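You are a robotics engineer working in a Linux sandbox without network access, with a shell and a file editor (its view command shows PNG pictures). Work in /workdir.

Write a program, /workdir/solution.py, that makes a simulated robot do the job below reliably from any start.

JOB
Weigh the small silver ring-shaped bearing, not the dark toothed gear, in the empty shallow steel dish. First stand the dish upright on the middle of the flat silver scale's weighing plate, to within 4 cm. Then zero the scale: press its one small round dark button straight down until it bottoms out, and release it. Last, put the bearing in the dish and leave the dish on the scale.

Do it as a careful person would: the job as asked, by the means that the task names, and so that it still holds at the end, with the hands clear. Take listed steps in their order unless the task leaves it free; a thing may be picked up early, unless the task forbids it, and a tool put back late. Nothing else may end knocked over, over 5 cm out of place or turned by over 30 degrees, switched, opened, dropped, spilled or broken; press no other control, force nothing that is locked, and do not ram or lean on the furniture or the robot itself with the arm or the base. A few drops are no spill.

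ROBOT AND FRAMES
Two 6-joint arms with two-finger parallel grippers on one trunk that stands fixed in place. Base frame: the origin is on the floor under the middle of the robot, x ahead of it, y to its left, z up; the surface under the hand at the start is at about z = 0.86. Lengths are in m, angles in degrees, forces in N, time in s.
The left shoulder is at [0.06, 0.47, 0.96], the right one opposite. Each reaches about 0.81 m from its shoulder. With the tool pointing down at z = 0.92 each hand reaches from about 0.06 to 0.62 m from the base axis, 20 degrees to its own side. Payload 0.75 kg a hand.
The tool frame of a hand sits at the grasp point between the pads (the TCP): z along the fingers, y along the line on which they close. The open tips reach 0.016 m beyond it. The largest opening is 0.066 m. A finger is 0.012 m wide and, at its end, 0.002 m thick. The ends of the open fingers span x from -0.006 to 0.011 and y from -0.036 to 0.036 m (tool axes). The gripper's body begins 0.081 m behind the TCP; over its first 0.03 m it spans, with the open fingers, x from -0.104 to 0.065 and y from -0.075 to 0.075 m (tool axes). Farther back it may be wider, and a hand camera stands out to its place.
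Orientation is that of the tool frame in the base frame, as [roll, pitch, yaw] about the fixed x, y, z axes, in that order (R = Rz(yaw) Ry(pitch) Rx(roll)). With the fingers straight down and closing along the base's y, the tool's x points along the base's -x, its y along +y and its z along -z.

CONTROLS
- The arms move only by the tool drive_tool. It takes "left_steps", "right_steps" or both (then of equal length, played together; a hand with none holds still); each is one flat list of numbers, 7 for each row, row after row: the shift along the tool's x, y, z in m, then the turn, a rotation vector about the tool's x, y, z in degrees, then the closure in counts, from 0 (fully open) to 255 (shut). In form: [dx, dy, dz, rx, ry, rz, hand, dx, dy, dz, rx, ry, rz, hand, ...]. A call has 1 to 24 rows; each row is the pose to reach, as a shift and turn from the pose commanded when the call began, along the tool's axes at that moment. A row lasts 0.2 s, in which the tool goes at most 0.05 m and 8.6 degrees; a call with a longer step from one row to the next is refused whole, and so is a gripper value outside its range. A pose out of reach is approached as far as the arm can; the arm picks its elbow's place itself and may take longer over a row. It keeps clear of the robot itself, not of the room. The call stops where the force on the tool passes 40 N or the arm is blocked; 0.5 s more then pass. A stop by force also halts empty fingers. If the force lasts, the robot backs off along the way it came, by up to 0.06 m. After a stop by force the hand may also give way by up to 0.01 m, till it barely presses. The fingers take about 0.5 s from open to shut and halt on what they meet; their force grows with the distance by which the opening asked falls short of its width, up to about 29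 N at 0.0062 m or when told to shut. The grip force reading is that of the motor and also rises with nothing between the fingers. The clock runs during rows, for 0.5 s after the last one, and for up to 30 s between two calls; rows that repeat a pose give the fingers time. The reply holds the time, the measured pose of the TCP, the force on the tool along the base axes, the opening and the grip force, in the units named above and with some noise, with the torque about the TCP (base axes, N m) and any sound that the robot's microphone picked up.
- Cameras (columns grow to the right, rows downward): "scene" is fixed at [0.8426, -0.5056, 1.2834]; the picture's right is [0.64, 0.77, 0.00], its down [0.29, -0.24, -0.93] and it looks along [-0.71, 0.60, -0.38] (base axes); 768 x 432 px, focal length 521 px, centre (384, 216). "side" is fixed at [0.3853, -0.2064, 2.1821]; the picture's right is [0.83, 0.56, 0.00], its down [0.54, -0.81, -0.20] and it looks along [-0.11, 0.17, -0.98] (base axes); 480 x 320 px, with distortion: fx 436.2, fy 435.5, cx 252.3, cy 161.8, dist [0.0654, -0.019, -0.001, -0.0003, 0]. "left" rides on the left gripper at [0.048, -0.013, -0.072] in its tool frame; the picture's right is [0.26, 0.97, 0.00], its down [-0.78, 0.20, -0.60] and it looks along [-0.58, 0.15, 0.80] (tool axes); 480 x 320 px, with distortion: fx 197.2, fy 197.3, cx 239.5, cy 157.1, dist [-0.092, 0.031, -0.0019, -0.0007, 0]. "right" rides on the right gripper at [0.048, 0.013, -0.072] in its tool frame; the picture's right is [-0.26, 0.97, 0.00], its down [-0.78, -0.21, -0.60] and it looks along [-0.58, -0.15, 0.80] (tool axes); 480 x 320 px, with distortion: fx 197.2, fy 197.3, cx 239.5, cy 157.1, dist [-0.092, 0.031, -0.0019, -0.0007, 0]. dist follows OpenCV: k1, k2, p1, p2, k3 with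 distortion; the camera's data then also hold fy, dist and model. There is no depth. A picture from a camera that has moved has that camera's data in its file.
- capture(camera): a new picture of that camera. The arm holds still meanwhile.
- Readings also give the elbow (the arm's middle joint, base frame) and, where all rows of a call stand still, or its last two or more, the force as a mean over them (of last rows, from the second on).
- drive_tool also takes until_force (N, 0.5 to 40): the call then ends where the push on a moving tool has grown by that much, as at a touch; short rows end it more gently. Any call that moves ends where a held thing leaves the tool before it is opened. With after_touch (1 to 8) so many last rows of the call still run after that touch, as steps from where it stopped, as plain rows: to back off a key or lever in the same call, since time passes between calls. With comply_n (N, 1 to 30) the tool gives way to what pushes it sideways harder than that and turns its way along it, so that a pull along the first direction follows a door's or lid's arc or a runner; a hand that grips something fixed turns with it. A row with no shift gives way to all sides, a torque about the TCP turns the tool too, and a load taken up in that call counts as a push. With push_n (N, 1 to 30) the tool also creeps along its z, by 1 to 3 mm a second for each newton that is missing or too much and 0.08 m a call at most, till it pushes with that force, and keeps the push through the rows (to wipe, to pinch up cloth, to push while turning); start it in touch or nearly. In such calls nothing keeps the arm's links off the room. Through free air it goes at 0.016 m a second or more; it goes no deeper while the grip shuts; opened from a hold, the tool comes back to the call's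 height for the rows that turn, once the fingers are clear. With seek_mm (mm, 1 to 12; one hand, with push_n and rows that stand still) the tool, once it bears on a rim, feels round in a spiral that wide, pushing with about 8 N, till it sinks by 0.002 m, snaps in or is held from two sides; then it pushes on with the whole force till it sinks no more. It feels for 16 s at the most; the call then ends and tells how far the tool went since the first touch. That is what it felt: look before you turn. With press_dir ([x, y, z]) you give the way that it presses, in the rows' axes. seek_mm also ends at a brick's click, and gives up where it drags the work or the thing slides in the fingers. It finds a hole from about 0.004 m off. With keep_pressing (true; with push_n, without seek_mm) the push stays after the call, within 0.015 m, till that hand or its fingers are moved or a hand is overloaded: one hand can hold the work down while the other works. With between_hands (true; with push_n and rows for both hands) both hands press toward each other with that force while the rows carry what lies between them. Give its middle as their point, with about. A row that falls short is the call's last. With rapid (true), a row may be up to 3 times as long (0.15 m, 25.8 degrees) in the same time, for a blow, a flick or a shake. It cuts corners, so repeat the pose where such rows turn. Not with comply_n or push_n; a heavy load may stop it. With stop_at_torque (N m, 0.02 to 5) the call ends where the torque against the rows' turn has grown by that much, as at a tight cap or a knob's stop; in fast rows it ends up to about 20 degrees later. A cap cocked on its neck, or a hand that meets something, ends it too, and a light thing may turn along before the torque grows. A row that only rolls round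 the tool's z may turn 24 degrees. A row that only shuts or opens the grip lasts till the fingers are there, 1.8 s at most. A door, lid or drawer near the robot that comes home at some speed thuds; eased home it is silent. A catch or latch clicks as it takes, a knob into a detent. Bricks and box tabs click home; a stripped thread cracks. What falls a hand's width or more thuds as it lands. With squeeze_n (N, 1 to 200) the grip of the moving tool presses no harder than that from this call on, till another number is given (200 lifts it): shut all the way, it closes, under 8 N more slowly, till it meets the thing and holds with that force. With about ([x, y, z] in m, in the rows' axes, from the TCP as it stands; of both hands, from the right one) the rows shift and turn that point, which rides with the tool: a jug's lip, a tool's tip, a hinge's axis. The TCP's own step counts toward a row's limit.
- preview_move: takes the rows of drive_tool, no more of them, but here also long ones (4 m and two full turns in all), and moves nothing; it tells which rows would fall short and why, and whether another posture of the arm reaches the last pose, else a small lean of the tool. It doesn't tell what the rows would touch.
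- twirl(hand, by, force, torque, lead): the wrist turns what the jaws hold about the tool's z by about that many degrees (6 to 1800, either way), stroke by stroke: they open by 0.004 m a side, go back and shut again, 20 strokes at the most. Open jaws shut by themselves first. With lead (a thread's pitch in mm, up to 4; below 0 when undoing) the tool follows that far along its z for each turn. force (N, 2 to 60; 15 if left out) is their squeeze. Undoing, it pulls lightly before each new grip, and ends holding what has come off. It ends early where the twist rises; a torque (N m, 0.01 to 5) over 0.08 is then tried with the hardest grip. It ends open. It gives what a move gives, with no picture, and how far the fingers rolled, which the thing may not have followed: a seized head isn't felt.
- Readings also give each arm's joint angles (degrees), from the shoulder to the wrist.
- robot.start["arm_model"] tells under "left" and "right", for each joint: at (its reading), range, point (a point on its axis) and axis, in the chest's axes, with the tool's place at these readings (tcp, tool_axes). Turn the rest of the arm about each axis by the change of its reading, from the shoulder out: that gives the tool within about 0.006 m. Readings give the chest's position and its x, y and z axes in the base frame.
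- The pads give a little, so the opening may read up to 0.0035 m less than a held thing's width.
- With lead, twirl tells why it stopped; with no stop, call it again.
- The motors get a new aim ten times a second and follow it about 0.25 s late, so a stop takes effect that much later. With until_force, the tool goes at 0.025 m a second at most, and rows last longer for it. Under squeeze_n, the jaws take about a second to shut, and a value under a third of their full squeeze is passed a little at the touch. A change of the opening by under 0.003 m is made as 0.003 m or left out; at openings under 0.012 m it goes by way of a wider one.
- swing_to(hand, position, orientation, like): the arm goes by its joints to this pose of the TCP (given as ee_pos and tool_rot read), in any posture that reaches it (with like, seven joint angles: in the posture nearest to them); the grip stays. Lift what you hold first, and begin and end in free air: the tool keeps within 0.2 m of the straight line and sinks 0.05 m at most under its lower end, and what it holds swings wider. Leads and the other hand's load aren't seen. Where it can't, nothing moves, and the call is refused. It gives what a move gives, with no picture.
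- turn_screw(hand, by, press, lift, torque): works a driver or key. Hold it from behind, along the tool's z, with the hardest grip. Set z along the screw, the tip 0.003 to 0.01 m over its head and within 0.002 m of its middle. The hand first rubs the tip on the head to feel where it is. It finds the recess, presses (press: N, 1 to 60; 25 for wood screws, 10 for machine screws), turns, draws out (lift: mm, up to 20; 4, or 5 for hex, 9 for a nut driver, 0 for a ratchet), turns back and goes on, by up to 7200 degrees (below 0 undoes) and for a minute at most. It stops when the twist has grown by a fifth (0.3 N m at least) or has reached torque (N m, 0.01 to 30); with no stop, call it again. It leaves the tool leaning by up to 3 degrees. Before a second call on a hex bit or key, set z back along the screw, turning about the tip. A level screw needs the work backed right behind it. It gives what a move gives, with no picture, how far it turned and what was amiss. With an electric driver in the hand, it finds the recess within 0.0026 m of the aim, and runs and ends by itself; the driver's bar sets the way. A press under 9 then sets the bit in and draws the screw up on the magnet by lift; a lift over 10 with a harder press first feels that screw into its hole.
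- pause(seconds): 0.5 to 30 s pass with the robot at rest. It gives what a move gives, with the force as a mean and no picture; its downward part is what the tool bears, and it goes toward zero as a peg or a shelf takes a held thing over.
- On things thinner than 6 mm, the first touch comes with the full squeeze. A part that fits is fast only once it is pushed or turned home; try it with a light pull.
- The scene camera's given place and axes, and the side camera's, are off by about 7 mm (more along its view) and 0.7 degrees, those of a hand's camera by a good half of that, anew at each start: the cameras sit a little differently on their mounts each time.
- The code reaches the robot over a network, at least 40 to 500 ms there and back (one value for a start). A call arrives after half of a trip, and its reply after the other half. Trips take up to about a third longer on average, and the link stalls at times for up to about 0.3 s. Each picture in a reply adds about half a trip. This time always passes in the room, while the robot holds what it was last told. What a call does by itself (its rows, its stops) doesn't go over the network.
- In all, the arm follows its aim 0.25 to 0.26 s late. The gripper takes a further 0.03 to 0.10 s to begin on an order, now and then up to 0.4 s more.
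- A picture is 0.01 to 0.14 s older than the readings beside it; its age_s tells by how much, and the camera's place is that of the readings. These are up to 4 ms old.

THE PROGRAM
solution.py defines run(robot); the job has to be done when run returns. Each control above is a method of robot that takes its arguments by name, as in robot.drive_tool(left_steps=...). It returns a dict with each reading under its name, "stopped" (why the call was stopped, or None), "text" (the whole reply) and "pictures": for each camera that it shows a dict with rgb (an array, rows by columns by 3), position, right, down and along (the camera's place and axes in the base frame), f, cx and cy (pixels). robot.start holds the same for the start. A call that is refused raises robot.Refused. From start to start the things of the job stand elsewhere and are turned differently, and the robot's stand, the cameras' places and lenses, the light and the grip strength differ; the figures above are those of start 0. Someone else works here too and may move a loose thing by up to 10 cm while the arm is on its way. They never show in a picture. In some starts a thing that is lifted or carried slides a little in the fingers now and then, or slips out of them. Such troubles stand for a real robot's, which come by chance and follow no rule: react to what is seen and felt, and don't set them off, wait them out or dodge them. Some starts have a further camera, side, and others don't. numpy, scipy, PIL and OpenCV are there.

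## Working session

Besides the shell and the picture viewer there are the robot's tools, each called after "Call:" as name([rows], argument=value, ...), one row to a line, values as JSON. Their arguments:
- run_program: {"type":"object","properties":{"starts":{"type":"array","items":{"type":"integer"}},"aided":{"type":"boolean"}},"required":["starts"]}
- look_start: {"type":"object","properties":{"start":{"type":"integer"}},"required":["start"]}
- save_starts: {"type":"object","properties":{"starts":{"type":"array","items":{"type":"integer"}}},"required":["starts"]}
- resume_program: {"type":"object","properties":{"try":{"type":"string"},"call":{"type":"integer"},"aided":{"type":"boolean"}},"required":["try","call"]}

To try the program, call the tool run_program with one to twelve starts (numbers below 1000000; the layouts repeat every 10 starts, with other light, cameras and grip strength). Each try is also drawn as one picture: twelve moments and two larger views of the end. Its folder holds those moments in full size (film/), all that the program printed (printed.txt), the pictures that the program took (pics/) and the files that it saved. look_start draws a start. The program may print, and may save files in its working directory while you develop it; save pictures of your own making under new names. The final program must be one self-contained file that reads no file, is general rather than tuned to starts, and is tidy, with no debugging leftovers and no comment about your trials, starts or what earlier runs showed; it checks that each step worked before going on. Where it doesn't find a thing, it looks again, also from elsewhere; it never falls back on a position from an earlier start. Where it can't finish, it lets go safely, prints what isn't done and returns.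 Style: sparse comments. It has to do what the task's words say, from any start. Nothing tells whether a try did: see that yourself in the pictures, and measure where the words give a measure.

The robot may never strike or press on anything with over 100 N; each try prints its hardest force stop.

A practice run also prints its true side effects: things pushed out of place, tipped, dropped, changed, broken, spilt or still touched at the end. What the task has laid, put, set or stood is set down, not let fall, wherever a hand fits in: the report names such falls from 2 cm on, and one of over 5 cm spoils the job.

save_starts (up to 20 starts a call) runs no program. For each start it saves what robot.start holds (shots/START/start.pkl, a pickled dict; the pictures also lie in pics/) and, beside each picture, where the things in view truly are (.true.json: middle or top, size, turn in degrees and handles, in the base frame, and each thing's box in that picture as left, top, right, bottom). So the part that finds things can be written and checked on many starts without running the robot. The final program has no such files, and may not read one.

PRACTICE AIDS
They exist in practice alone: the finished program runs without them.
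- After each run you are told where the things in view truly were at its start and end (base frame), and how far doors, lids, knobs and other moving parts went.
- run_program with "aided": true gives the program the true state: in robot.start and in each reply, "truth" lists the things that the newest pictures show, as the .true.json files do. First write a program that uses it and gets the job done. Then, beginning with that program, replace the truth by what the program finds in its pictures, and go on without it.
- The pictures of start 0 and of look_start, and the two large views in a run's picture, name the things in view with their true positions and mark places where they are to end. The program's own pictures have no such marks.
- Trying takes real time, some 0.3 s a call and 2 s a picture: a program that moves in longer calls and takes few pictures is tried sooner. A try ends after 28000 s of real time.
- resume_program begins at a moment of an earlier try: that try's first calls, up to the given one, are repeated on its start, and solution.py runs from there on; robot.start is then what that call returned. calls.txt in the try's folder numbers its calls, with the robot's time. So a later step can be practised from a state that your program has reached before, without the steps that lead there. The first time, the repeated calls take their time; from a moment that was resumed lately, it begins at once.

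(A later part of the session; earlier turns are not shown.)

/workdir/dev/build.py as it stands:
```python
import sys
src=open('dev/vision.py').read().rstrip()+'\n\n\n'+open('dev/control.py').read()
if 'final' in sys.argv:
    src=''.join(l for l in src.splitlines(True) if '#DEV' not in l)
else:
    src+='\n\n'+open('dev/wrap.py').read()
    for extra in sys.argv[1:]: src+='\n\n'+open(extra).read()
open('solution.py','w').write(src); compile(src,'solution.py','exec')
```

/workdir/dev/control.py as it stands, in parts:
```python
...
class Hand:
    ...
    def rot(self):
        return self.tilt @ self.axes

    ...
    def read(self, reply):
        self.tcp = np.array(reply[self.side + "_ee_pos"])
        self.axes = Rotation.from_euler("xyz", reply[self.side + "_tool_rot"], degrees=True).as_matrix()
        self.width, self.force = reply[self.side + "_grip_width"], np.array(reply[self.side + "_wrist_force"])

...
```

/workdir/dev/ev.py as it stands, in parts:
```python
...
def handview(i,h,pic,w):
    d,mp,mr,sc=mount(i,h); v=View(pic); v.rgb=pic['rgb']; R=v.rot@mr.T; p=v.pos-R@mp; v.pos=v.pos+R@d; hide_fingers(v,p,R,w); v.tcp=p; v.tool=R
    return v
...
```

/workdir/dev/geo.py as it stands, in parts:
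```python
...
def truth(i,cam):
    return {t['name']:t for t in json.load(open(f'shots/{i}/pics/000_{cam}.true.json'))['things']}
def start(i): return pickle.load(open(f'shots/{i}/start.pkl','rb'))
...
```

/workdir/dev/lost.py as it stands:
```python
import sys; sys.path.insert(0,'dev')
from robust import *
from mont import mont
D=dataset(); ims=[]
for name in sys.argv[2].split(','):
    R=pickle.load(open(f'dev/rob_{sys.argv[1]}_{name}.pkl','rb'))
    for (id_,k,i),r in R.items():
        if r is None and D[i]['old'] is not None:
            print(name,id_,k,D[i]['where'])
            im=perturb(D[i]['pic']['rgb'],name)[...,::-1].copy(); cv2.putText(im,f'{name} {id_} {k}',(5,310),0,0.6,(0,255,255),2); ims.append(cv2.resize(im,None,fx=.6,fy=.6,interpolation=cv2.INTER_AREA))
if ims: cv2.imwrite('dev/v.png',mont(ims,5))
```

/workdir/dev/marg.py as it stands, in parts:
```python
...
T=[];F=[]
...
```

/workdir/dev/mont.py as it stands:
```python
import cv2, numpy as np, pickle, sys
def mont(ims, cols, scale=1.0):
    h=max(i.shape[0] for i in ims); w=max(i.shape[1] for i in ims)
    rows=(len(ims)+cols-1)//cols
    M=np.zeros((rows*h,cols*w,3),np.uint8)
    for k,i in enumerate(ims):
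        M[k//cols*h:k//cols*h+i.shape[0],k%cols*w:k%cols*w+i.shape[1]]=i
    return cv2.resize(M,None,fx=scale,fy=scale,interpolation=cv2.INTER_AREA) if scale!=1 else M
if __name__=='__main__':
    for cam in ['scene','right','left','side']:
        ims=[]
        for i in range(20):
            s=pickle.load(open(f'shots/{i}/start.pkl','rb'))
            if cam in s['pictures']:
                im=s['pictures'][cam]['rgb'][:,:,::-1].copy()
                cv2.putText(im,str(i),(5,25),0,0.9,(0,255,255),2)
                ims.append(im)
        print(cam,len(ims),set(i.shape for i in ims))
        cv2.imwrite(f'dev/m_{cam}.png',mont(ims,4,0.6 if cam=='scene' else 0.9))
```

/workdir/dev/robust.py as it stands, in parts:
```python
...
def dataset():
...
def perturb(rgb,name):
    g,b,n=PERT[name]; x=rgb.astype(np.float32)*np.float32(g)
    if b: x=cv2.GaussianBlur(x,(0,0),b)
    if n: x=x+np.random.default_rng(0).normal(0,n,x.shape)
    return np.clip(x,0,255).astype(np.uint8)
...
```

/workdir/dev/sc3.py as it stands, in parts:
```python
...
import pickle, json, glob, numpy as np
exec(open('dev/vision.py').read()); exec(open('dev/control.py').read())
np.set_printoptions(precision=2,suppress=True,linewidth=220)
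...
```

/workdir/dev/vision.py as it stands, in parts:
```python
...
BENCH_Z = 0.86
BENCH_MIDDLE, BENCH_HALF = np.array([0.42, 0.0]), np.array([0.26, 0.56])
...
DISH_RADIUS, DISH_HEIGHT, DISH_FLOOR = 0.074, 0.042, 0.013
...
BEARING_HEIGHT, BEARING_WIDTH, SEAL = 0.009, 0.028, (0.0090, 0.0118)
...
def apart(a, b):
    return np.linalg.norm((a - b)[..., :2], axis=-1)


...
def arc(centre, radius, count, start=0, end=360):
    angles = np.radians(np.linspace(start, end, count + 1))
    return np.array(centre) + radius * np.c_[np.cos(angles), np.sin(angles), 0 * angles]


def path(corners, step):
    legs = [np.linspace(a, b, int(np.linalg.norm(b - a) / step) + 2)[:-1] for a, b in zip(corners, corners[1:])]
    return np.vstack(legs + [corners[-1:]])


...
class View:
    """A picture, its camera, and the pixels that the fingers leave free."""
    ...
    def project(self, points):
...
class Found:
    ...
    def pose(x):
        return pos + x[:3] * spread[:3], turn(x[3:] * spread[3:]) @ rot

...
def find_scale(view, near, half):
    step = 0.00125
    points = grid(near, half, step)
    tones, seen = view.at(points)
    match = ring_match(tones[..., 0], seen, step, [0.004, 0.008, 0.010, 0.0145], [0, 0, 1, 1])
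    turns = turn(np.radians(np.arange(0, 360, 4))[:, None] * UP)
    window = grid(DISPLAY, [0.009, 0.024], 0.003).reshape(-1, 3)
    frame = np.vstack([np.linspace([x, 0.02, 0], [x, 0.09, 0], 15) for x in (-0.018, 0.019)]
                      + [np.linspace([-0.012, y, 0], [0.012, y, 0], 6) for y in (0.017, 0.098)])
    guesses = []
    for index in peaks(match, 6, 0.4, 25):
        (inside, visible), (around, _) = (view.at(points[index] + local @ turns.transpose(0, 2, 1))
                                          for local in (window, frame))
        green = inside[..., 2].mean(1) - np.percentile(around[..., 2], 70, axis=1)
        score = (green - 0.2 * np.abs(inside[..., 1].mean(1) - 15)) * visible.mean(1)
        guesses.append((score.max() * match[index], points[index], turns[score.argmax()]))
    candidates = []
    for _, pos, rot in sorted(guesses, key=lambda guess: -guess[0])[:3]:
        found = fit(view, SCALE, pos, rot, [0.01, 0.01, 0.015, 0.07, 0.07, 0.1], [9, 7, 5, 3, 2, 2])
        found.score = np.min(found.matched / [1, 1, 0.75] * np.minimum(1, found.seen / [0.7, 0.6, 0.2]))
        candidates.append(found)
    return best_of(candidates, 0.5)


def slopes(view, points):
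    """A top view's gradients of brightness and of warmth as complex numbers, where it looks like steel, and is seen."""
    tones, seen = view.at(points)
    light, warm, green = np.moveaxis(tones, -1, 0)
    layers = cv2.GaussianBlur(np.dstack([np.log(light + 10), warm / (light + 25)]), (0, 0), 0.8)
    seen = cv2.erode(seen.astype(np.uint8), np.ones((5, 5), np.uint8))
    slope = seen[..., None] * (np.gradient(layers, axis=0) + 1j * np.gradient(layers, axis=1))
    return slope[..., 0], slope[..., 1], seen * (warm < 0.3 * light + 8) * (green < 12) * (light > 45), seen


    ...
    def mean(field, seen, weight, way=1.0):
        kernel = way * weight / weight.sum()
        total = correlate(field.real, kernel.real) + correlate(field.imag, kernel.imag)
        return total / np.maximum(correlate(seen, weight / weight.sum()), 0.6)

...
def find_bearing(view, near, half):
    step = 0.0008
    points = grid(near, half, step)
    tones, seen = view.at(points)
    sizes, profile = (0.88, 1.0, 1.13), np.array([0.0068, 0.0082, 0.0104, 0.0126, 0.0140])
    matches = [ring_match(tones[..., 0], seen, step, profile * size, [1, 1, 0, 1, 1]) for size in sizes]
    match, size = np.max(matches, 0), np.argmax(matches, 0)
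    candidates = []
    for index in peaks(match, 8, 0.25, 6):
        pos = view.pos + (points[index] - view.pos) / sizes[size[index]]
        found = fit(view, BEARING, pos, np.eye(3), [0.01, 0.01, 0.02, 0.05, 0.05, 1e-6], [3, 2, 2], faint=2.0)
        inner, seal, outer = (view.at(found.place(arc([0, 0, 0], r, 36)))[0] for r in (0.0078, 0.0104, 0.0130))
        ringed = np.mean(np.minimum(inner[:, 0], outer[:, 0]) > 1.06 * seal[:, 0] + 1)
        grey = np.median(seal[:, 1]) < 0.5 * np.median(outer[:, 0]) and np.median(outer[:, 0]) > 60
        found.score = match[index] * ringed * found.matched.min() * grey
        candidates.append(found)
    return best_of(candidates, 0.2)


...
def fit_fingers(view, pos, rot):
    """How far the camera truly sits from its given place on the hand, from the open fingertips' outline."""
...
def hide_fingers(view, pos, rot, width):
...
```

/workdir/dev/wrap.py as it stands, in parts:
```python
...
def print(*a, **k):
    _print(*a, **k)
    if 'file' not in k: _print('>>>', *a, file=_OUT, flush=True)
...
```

```bash
cd /workdir && python - <<'E'
s=open('dev/vision.py').read()
old='''        grey = np.median(seal[:, 1]) < 0.5 * np.median(outer[:, 0]) and np.median(outer[:, 0]) > 60
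        found.score = match[index] * ringed * found.matched.min() * grey
'''
new='''        light = np.median(outer[:, 0])
        silver = min(1, light / 90) ** 2 * (np.median(seal[:, 1]) < 0.5 * light)
        found.score = match[index] * ringed * found.matched.min() * silver
'''
assert old in s; s=s.replace(old,new)
old='seen * (warm < 0.3 * light + 8) * (green < 12) * (light > 45), seen'
assert old in s; s=s.replace(old,'seen * (warm < 0.4 * light + 8) * (green < 12) * (light > 38), seen')
open('dev/vision.py','w').write(s)
E
cat > dev/ev5.py <<'E'
import sys,os,importlib; sys.path.insert(0,'dev')
from geo import start,Ro,np,cv2,truth,pickle
from multiprocessing import Pool
cv2.setNumThreads(1)
def tool(o,h): return np.array(o[h+'_ee_pos']),Ro.from_euler('xyz',o[h+'_tool_rot'],degrees=True).as_matrix()
def one(a):
    mod,i=a; V=importlib.import_module(mod)
    s=start(i); T={}; out={}
    for c in s['pictures']: T.update(truth(i,c))
    for c,pic in s['pictures'].items():
        v=V.View(pic)
        if c in('left','right'):
            p,R=tool(s,c); d,sc=V.fit_fingers(v,p,R); v.pos=v.pos+R@d; V.hide_fingers(v,p,R,0.066); out[c,'fingers']=(sc,d)
        for k,n,h in [('scale','parts scale tare button',V.SCALE_HEIGHT),('dish','steel parts dish',V.DISH_HEIGHT),('bearing','flanged bearing',V.BEARING_HEIGHT)]:
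            f=getattr(V,'find_'+k)(v,np.r_[V.BENCH_MIDDLE,V.BENCH_Z+h],V.BENCH_HALF)
            out[c,k]=None if f is None else (float(f.score),V.apart(f.pos,np.array(T[n]['centre'])) if n in T else np.nan)
    return out
if __name__=='__main__':
    ids=sorted(int(x) for x in os.listdir('shots'))
    for mod in sys.argv[1].split(','):
        with Pool(2) as P: R=P.map(one,[(mod,i) for i in ids])
        pickle.dump(dict(zip(ids,R)),open(f'dev/ev5_{mod}.pkl','wb'))
        print(mod)
        for k in ('scale','dish','bearing'):
            line=f'  {k:8s}'
            for c in ('scene','side','left','right'):
                r=[x[c,k] for x in R]; line+=f' {c} ok {sum(1 for y in r if y and y[1]<0.06)} wrong {sum(1 for y in r if y and not y[1]<0.06)} |'
            for cams in (('scene','side','left','right'),('scene','left','right')):
                best=[max((x[c,k] for c in cams if x[c,k]),default=None) for x in R]
                line+=f' none {[i for i,b in zip(ids,best) if b is None]} wrong {[i for i,b in zip(ids,best) if b and not b[1]<0.06]}'
            print(line)
        for c in('left','right'): print('  fingers',c,np.percentile([x[c,'fingers'][0] for x in R],[0,2,10,50]).round(2))
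E
(python dev/ev5.py vision_v2,vision; python dev/robust.py vision none,warm,dark,bright) 2>&1
```

```text
vision_v2
  scale    scene ok 98 wrong 0 | side ok 81 wrong 0 | left ok 67 wrong 0 | right ok 93 wrong 0 | none [] wrong [] none [] wrong []
  dish     scene ok 98 wrong 0 | side ok 96 wrong 0 | left ok 96 wrong 0 | right ok 11 wrong 6 | none [] wrong [] none [] wrong []
  bearing  scene ok 60 wrong 0 | side ok 23 wrong 0 | left ok 7 wrong 1 | right ok 89 wrong 0 | none [1030, 1077] wrong [] none [2, 1030, 1077] wrong []
  fingers left [0.64 0.76 0.94 0.99]
  fingers right [0.62 0.81 0.96 1.  ]
Still running in the background as job /tmp/bash_jobs.1000/1d11e7b804b5 (pid 4808).
```

```bash
sleep 200; cat /tmp/bash_jobs.1000/1d11e7b804b5/stdout; cat /tmp/bash_jobs.1000/1d11e7b804b5/rc
```

```text
vision_v2
  scale    scene ok 98 wrong 0 | side ok 81 wrong 0 | left ok 67 wrong 0 | right ok 93 wrong 0 | none [] wrong [] none [] wrong []
  dish     scene ok 98 wrong 0 | side ok 96 wrong 0 | left ok 96 wrong 0 | right ok 11 wrong 6 | none [] wrong [] none [] wrong []
  bearing  scene ok 60 wrong 0 | side ok 23 wrong 0 | left ok 7 wrong 1 | right ok 89 wrong 0 | none [1030, 1077] wrong [] none [2, 1030, 1077] wrong []
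  fingers left [0.64 0.76 0.94 0.99]
  fingers right [0.62 0.81 0.96 1.  ]
vision
  scale    scene ok 97 wrong 0 | side ok 82 wrong 0 | left ok 68 wrong 0 | right ok 93 wrong 0 | none [] wrong [] none [] wrong []
  dish     scene ok 98 wrong 0 | side ok 96 wrong 0 | left ok 98 wrong 0 | right ok 11 wrong 6 | none [] wrong [] none [] wrong []
  bearing  scene ok 60 wrong 0 | side ok 23 wrong 0 | left ok 7 wrong 1 | right ok 88 wrong 0 | none [1030, 1077] wrong [] none [2, 1030, 1077] wrong []
  fingers left [0.64 0.78 0.94 0.99]
  fingers right [0.62 0.78 0.96 1.  ]
579 finds
none   vision     | scale lost 0/196 new 0 moved>3mm 0 >10 0 score5% 0.80 | dish lost 0/216 new 1 moved>3mm 2 >10 0 score5% 1.63 | bearing lost 0/120 new 0 moved>3mm 0 >10 0 score5% 0.66
warm   vision     | scale lost 0/196 new 0 moved>3mm 0 >10 0 score5% 0.81 | dish lost 0/216 new 1 moved>3mm 5 >10 0 score5% 1.64 | bearing lost 0/120 new 0 moved>3mm 0 >10 0 score5% 0.67
dark   vision     | scale lost 0/196 new 0 moved>3mm 0 >10 0 score5% 0.81 | dish lost 0/216 new 1 moved>3mm 2 >10 0 score5% 1.64 | bearing lost 0/120 new 0 moved>3mm 0 >10 0 score5% 0.66
bright vision     | scale lost 12/196 new 0 moved>3mm 0 >10 0 score5% 0.76 | dish lost 3/216 new 0 moved>3mm 11 >10 0 score5% 1.61 | bearing lost 0/120 new 0 moved>3mm 0 >10 0 score5% 0.69
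0
```

```bash
cd /workdir && python dev/lost.py vision bright && cat > dev/t1.py <<'E'
import sys; sys.path.insert(0,'dev')
from ev import *
R=pickle.load(open('dev/ev5_vision.pkl','rb')); ims=[]
for i,x in R.items():
    for c,k,fn,h,rad in (('right','dish',find_dish,DISH_HEIGHT,0.074),('left','bearing',find_bearing,BEARING_HEIGHT,0.02)):
        if x[c,k] and not x[c,k][1]<0.06:
            s=start(i); v=handview(i,c,s['pictures'][c],0.066); f=fn(v,np.r_[BENCH_MIDDLE,BENCH_Z+h],BENCH_HALF)
            print(i,c,k,x[c,k],f.pos)
            im=v.rgb[...,::-1].copy(); cv2.polylines(im,[v.project(arc(f.pos,rad,40)).astype(np.int32)],True,(0,0,255),1); cv2.putText(im,f'{i} {k} {f.score:.2f}',(5,310),0,0.7,(0,255,255),2); ims.append(cv2.resize(im,None,fx=.6,fy=.6,interpolation=cv2.INTER_AREA))
a=cv2.imread('dev/v.png'); b=mont(ims,5)
cv2.imwrite('dev/v.png',np.vstack([a,b]))
E
python dev/t1.py
```

```text
bright 007_start102:2 scale place_dish/locate/look_from/look
bright 007_start130:4 dish place_dish/confirm/look
bright 007_start141:2 scale place_dish/locate/look_from/look
bright 007_start159:2 scale place_dish/locate/look_from/look
bright 007_start165:0 scale locate/look_from/look
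bright 007_start188:2 scale place_dish/locate/look_from/look
bright 008_start222:2 scale place_dish/locate/look_from/look
bright 008_start246:4 dish place_dish/confirm/look
bright 008_start246:14 scale locate/look_from/look
bright 008_start258:14 dish place_dish/confirm/look
bright 011_start366:0 scale locate/look_from/look
bright 011_start366:5 scale locate/look_from/look
bright 011_start366:11 scale locate/look_from/look
bright 011_start366:20 scale locate/look_from/look
bright 011_start376:2 scale place_dish/locate/look_from/look
13 right dish (1.3142808255989644, np.float64(0.2150348808914498)) [ 0.381  -0.123   0.9188]
1029 right dish (1.2099046485578548, np.float64(0.2364000846023537)) [ 0.378  -0.123   0.9128]
1035 left bearing (0.5616550917353406, np.float64(0.06180206743602485)) [ 0.3721 -0.2794  0.827 ]
1049 right dish (1.3867183525245872, np.float64(0.23518343904280334)) [ 0.3825 -0.123   0.9137]
1059 right dish (1.298130712797189, np.float64(0.23869069944176707)) [ 0.375  -0.1245  0.9132]
1069 right dish (1.370135931341295, np.float64(0.23952974763064397)) [ 0.3825 -0.1275  0.9213]
1075 right dish (1.8195405006408691, np.float64(0.060698023032055994)) [0.357  0.1005 0.902 ]
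```

View /workdir/dev/v.png

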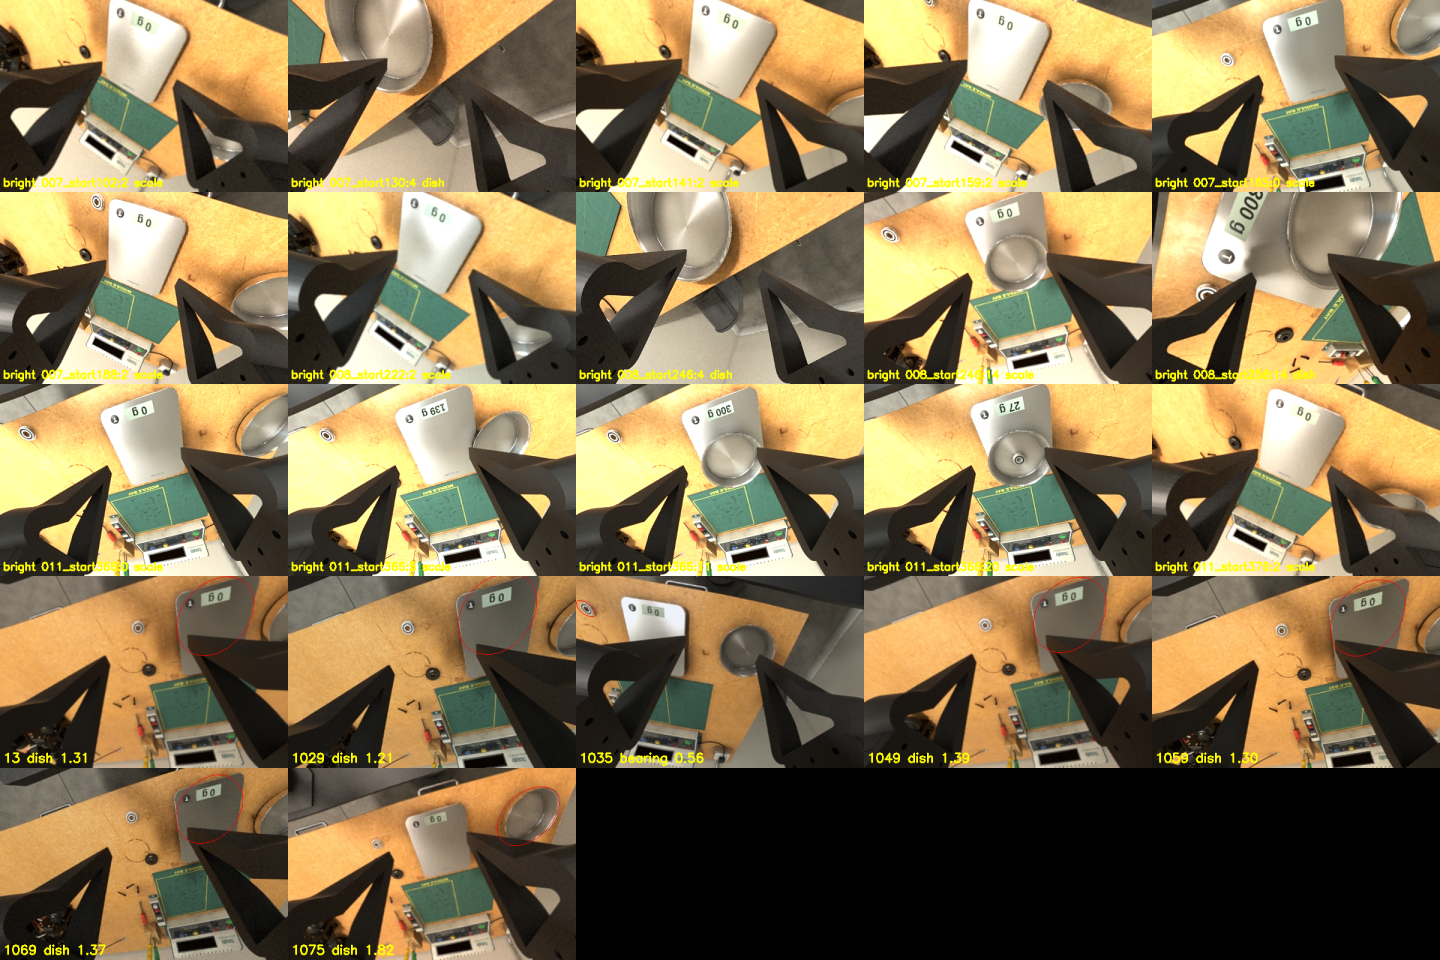

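```bash
cd /workdir && cat > dev/t2.py <<'E'
import sys; sys.path.insert(0,'dev')
from robust import *
import vision as V
np.set_printoptions(precision=2,suppress=True,linewidth=220)
D=dataset()
orig=V.best_of
for name in ('bright','noise'):
  R=pickle.load(open(f'dev/rob_vision_{name}.pkl','rb'))
  for (id_,k,i),r in R.items():
    if r is None and D[i]['old'] is not None and k=='scale':
        d=D[i]; rgb=perturb(d['pic']['rgb'],name); v=V.View({**d['pic'],'rgb':rgb}); g=d['g']; v.pos,v.rot,v.free=g['pos'],g['rot'],g['free'].astype(np.float32)
        C=[]; V.best_of=lambda c,least=0:(C.extend(c),orig(C,least))[1]
        V.find_scale(v,g['near'],g['half'])
        x=rgb.astype(np.float32); wood=(x[...,0]-x[...,2]>0.45*(x.mean(2)+25))&(x[...,0]<250)
        print(name,id_,'wood',wood.mean().round(2),V.BENCH_COLOUR/np.median(x[wood],0),' | '.join(f'{V.apart(c.pos,d["old"])*1000:.0f}mm {c.matched} {c.seen}' for c in C[:2]))
E
python dev/t2.py
```

```text
bright 007_start102:2 wood 0.14 [1.   1.05 1.08] 0mm [1.   0.47 1.  ] [1.   1.   0.93] | 58mm [0.5  0.43 0.05] [1.   1.   0.34]
bright 007_start141:2 wood 0.15 [0.99 1.04 1.08] 0mm [1.   0.33 1.  ] [1.   1.   0.91] | 45mm [0.36 0.2  0.03] [1.   0.69 0.3 ]
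bright 007_start159:2 wood 0.11 [0.97 1.01 1.01] 0mm [1.   0.14 0.98] [1.   1.   0.85] | 45mm [0.43 0.33 0.09] [1.   0.57 0.64]
bright 007_start165:0 wood 0.11 [0.91 0.89 0.86] 0mm [1.   0.38 0.99] [1.  1.  0.8] | 33mm [0.21 0.21 0.09] [1.  1.  0.8]
bright 007_start188:2 wood 0.11 [0.99 1.04 1.07] 69mm [0.39 0.29 0.11] [1.   0.53 0.56] | 0mm [1.   0.03 0.99] [1.   1.   0.96]
bright 008_start222:2 wood 0.11 [0.96 0.94 0.91] 0mm [1.   0.36 0.98] [1.   1.   0.83] | 62mm [0.5  0.33 0.02] [1.   1.   0.34]
bright 008_start246:14 wood 0.08 [1.08 1.14 1.14] 0mm [1.   0.43 0.71] [1.   1.   0.84] | 33mm [0.43 0.29 0.1 ] [1.   1.   0.84]
bright 011_start366:0 wood 0.09 [0.91 0.91 0.9 ] 0mm [1.   0.43 0.99] [1.   1.   0.88] | 37mm [0.46 0.29 0.11] [1.   1.   0.85]
bright 011_start366:5 wood 0.04 [1.18 1.21 1.21] 75mm [0.54 0.41 0.27] [1.   1.   0.32] | 36mm [0.36 0.44 0.06] [1.   0.47 0.62]
bright 011_start366:11 wood 0.06 [1.05 1.07 1.08] 0mm [1.   0.31 0.69] [1.   1.   0.88] | 42mm [0.21 0.65 0.48] [1.   0.64 0.68]
bright 011_start366:20 wood 0.09 [0.92 0.91 0.88] 0mm [1.   0.41 0.7 ] [1.   1.   0.84] | 33mm [0.32 0.17 0.11] [1.   1.   0.84]
bright 011_start376:2 wood 0.12 [0.96 1.03 1.08] 55mm [0.32 0.45 0.04] [1.   1.   0.65] | 4mm [1.   0.04 0.09] [1.   0.4  0.25]
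noise 007_start113:7 wood 0.39 [1.11 1.1  1.08] 0mm [1.   0.6  0.21] [1.   0.9  0.55]
noise 007_start141:7 wood 0.4 [1.04 1.04 1.04] 1mm [1.   0.45 0.31] [1.   1.   0.69]
noise 007_start159:7 wood 0.38 [1.   1.03 1.03] 2mm [1.   0.45 0.28] [1.   1.   0.63]
noise 008_start233:7 wood 0.38 [1.06 1.04 1.01] 0mm [1.   0.4  0.21] [1.   1.   0.67]
```

```bash
cd /workdir && cat > dev/t3.py <<'E'
import sys; sys.path.insert(0,'dev')
from robust import *
import vision as V
from geo import start,truth,Ro
orig=V.best_of
def cands(v,near,half):
    C=[]; V.best_of=lambda c,least=0:(C.extend(c),None)[1]
    V.find_scale(v,near,half); V.best_of=orig
    return C
def one(a):
    if a[0]=='log':
        d=D[a[1]]; v=V.View({**d['pic'],'rgb':perturb(d['pic']['rgb'],a[2])}); g=d['g']; v.pos,v.rot,v.free=g['pos'],g['rot'],g['free'].astype(np.float32)
        t=BTN[d['id'].split(':')[0]]
        C=cands(v,g['near'],g['half']) if d['kind']=='scale' else cands(v,np.r_[g['near'][:2],0.878],0.25)
        return [(d['id'],a[2],d['kind'],V.apart(c.pos,t),V.np.degrees(np.arctan2(c.rot[1,0],c.rot[0,0])),c.matched,c.seen) for c in C]
    s=start(a[1]); T={}; out=[]
    for c in s['pictures']: T.update(truth(a[1],c))
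    for c,pic in s['pictures'].items():
        v=V.View(pic)
        if c in('left','right'): V.hide_fingers(v,np.array(s[c+'_ee_pos']),Ro.from_euler('xyz',s[c+'_tool_rot'],degrees=True).as_matrix(),0.066)
        out+=[(f'{a[1]}:{c}','none','start',V.apart(x.pos,np.array(T['parts scale tare button']['centre'])),np.degrees(np.arctan2(x.rot[1,0],x.rot[0,0])),x.matched,x.seen) for x in cands(v,np.r_[V.BENCH_MIDDLE,0.878],V.BENCH_HALF)]
    return out
D=dataset(); BTN={}
for d in D:
    if d['kind']=='scale' and d['true'] is not None: BTN[d['id'].split(':')[0]]=d['true']
jobs=[('log',i,'none') for i in range(len(D))]+[('log',i,p) for i,d in enumerate(D) if d['kind']=='scale' for p in('bright','noise')]+[('start',int(i)) for i in os.listdir('shots')]
with Pool(2) as P: R=P.map(one,jobs,chunksize=4)
pickle.dump(R,open('dev/t3.pkl','wb'))
E
time python dev/t3.py; cat > dev/t4.py <<'E'
import pickle,numpy as np
np.set_printoptions(precision=2,suppress=True,linewidth=220)
R=pickle.load(open('dev/t3.pkl','rb'))
def vis(s): return np.minimum(1,s/[0.7,0.6,0.2])
S=dict(old=lambda m,s:np.min(m/[1,1,.75]*vis(s)),
  mean=lambda m,s:min(m[0],m.mean())*vis(s).min(),
  w=lambda m,s:m[0]*(np.minimum(1,m[1:]/[1,.75])@[.4,.6])*vis(s).min(),
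  w2=lambda m,s:m[0]*(m[1:]@[.4,.7])*vis(s).min())
for n,f in S.items():
    wrong=[];right={}
    for rs in R:
        for id_,p,k,d,yaw,m,s in rs:
            ok=d<0.05 and abs(yaw)<12
            if not ok: wrong.append((f(m,s),id_,p,k,round(d*1000),round(yaw),m,s))
        good=[f(r[5],r[6]) for r in rs if r[3]<0.05 and abs(r[4])<12]
        if rs and rs[0][2] in('scale','start'): right.setdefault((rs[0][2],rs[0][1]),[]).append(max(good,default=0))
    print(n,{k:(int(np.sum(np.array(v)<=0.5)),int(np.sum(np.array(v)<=0.42)),len(v)) for k,v in right.items()})
    for w in sorted(wrong,key=lambda w:-w[0])[:4]: print('    ','%.2f'%w[0],*w[1:])
E
python dev/t4.py
```

```text
old {('scale', 'none'): (0, 0, 196), ('scale', 'bright'): (12, 9, 196), ('scale', 'noise'): (4, 4, 196), ('start', 'none'): (0, 0, 100)}
     0.40 008_start233:11 none bearing 233 2 [0.43 0.4  0.35] [1.   0.81 0.75]
     0.40 007_start54:12 none bearing 179 -72 [0.79 0.4  0.3 ] [1.   1.   0.62]
     0.39 008_start258:0 noise scale 51 -4 [0.39 0.6  0.34] [1.   1.   0.74]
     0.36 007_start113:4 none dish 201 -15 [0.5  0.36 0.31] [1.   1.   0.63]
mean {('scale', 'none'): (0, 0, 196), ('scale', 'bright'): (2, 2, 196), ('scale', 'noise'): (0, 0, 196), ('start', 'none'): (0, 0, 100)}
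     0.57 1022:scene none start 67 0 [1.   0.26 0.45] [1. 1. 1.]
     0.54 14:right none start 166 -22 [0.86 0.55 0.21] [1. 1. 1.]
     0.54 1076:side none start 53 0 [1.   0.33 0.28] [1. 1. 1.]
     0.53 007_start54:4 none dish 195 -174 [0.79 0.76 0.04] [1.   1.   0.76]
w {('scale', 'none'): (0, 0, 196), ('scale', 'bright'): (2, 2, 196), ('scale', 'noise'): (4, 3, 196), ('start', 'none'): (0, 0, 100)}
     0.47 1022:scene none start 67 0 [1.   0.26 0.45] [1. 1. 1.]
     0.36 1076:side none start 53 0 [1.   0.33 0.28] [1. 1. 1.]
     0.33 14:right none start 166 -22 [0.86 0.55 0.21] [1. 1. 1.]
     0.32 007_start54:12 none bearing 179 -72 [0.79 0.4  0.3 ] [1.   1.   0.62]
w2 {('scale', 'none'): (0, 0, 196), ('scale', 'bright'): (2, 2, 196), ('scale', 'noise'): (4, 4, 196), ('start', 'none'): (0, 0, 100)}
     0.42 1022:scene none start 67 0 [1.   0.26 0.45] [1. 1. 1.]
     0.33 1076:side none start 53 0 [1.   0.33 0.28] [1. 1. 1.]
     0.32 14:right none start 166 -22 [0.86 0.55 0.21] [1. 1. 1.]
     0.29 007_start54:12 none bearing 179 -72 [0.79 0.4  0.3 ] [1.   1.   0.62]
real	1m17.508s
user	2m24.314s
sys	0m5.904s
```

```bash
cd /workdir && python - <<'E'
s=open('dev/vision.py').read()
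old='''        found.score = np.min(found.matched / [1, 1, 0.75] * np.minimum(1, found.seen / [0.7, 0.6, 0.2]))
'''
new='''        button, display, outline = found.matched
        found.score = button * (0.4 * display + 0.7 * outline) * min(1, *found.seen / [0.7, 0.6, 0.2])
'''
assert old in s; s=s.replace(old,new)
open('dev/vision.py','w').write(s)
E
grep -n -A6 'result = Found' dev/vision.py
cat > dev/ext.py <<'E'
import sys,os; sys.path.insert(0,'dev')
from geo import start,np,cv2,pickle
rows=pickle.load(open('dev/cast.pkl','rb'))
for c in('left','right'):
    r=np.array(rows[c]); ids=r[:,0].astype(int); out=[]
    for i in ids:
        g=start(i)['pictures'][c]['rgb'].astype(np.float32).mean(2)
        lap=cv2.filter2D(g,-1,np.array([[1,-2,1],[-2,4,-2],[1,-2,1]],np.float32))/6
        m=(g>90)&(g<200)
        gx=np.hypot(cv2.Sobel(g,-1,1,0),cv2.Sobel(g,-1,0,1)); g2=cv2.GaussianBlur(g,(0,0),1.5); gx2=np.hypot(cv2.Sobel(g2,-1,1,0),cv2.Sobel(g2,-1,0,1))
        out.append((1.48*np.median(np.abs(lap[m])),np.percentile(gx,99)/np.percentile(gx2,99)))
    out=np.array(out)
    for n,x in (('noise',out[:,0]),('sharp',out[:,1]),('light',r[:,1:4].mean(1)),('warm',np.log(r[:,1]/r[:,3]))):
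        o=np.argsort(x); print(c,n,'low',[(int(ids[k]),round(float(x[k]),2)) for k in o[:3]],'median %.2f'%np.median(x),'high',[(int(ids[k]),round(float(x[k]),2)) for k in o[::-1][:3]])
E
python dev/ext.py
```

```text
187:    result = Found(*pose(x), seen=count / np.bincount(shape.curve), matched=matched)
188-    result.dbg = dict(uv=uv, good=good, seen=seen, target=target, normal=normal, miss=miss, x=x, strength=strength)  #DEV
189-    return result
190-
191-
192-def finger_edges(width, side, length):
193-    outer = np.array([0.0081, side * (width / 2 + 0.0026), TIP[2]])
left noise low [(1039, 0.33), (1011, 0.33), (1047, 0.33)] median 0.82 high [(5, 1.56), (8, 1.4), (1, 1.4)]
left sharp low [(1022, 1.45), (0, 1.46), (1069, 1.48)] median 1.71 high [(1067, 2.1), (6, 2.06), (11, 2.05)]
left light low [(14, 110.41), (1058, 112.74), (0, 116.28)] median 141.01 high [(1042, 194.93), (1043, 175.37), (1045, 174.84)]
left warm low [(8, 0.74), (1042, 0.77), (1054, 0.85)] median 0.97 high [(566, 1.13), (1060, 1.08), (1078, 1.07)]
right noise low [(6, 0.33), (1034, 0.33), (13, 0.41)] median 0.82 high [(1007, 1.56), (1045, 1.48), (15, 1.4)]
right sharp low [(10, 1.45), (6, 1.47), (1061, 1.48)] median 1.78 high [(12, 2.12), (1007, 2.11), (9, 2.1)]
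right light low [(8, 120.59), (1046, 125.23), (1021, 126.18)] median 146.61 high [(1004, 173.14), (1026, 172.79), (1033, 170.72)]
right warm low [(1020, 0.84), (1036, 0.84), (1029, 0.85)] median 0.96 high [(1001, 1.09), (1019, 1.07), (1042, 1.06)]
```

```bash
cd /workdir && python - <<'E'
s=open('dev/vision.py').read()
a=s.index('    result = Found(*pose(x)'); b=s.index('    return result\n')+len('    return result\n')
s=s[:a]+'    return Found(*pose(x), seen=count / np.bincount(shape.curve), matched=matched)\n'+s[b:]
open('dev/vision.py','w').write(s)
E
grep -n '#DEV' dev/vision.py dev/control.py; python dev/build.py final && diff dev/solution_012.py solution.py; awk 'length>120' solution.py
```

```text
12a13
> BENCH_COLOUR = np.array([199, 144, 80], np.float32)
75a77,86
> def balanced(rgb):
>     """A picture with its colour cast and brightness evened out by the look of the bench's wood."""
>     rgb = np.asarray(rgb, np.float32)
>     wood = (rgb[..., 0] - rgb[..., 2] > 0.45 * (rgb.mean(2) + 25)) & (rgb[..., 0] < 250)
>     if wood.mean() < 0.02:
>         return rgb
>     gains = np.clip(BENCH_COLOUR / (np.median(rgb[wood], 0) + 1), 0.6, 1.8)
>     return np.minimum(rgb * gains, 255 * gains.min())
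> 
> 
85c96
<         r, g, b = cv2.split(np.asarray(picture["rgb"], np.float32))
---
>         r, g, b = cv2.split(balanced(picture["rgb"]))
176,177c187
<     result = Found(*pose(x), seen=count / np.bincount(shape.curve), matched=matched)
<     return result
---
>     return Found(*pose(x), seen=count / np.bincount(shape.curve), matched=matched)
248c258,259
<         found.score = np.min(found.matched / [1, 1, 0.75] * np.minimum(1, found.seen / [0.7, 0.6, 0.2]))
---
>         button, display, outline = found.matched
>         found.score = button * (0.4 * display + 0.7 * outline) * min(1, *found.seen / [0.7, 0.6, 0.2])
260c271
<     return slope[..., 0], slope[..., 1], seen * (warm < 0.3 * light + 8) * (green < 12) * (light > 45), seen
---
>     return slope[..., 0], slope[..., 1], seen * (warm < 0.4 * light + 8) * (green < 12) * (light > 38), seen
312,313c323,325
<         grey = np.median(seal[:, 1]) < 0.5 * np.median(outer[:, 0]) and np.median(outer[:, 0]) > 60
<         found.score = match[index] * ringed * found.matched.min() * grey
---
>         light = np.median(outer[:, 0])
>         silver = min(1, light / 90) ** 2 * (np.median(seal[:, 1]) < 0.5 * light)
>         found.score = match[index] * ringed * found.matched.min() * silver
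```

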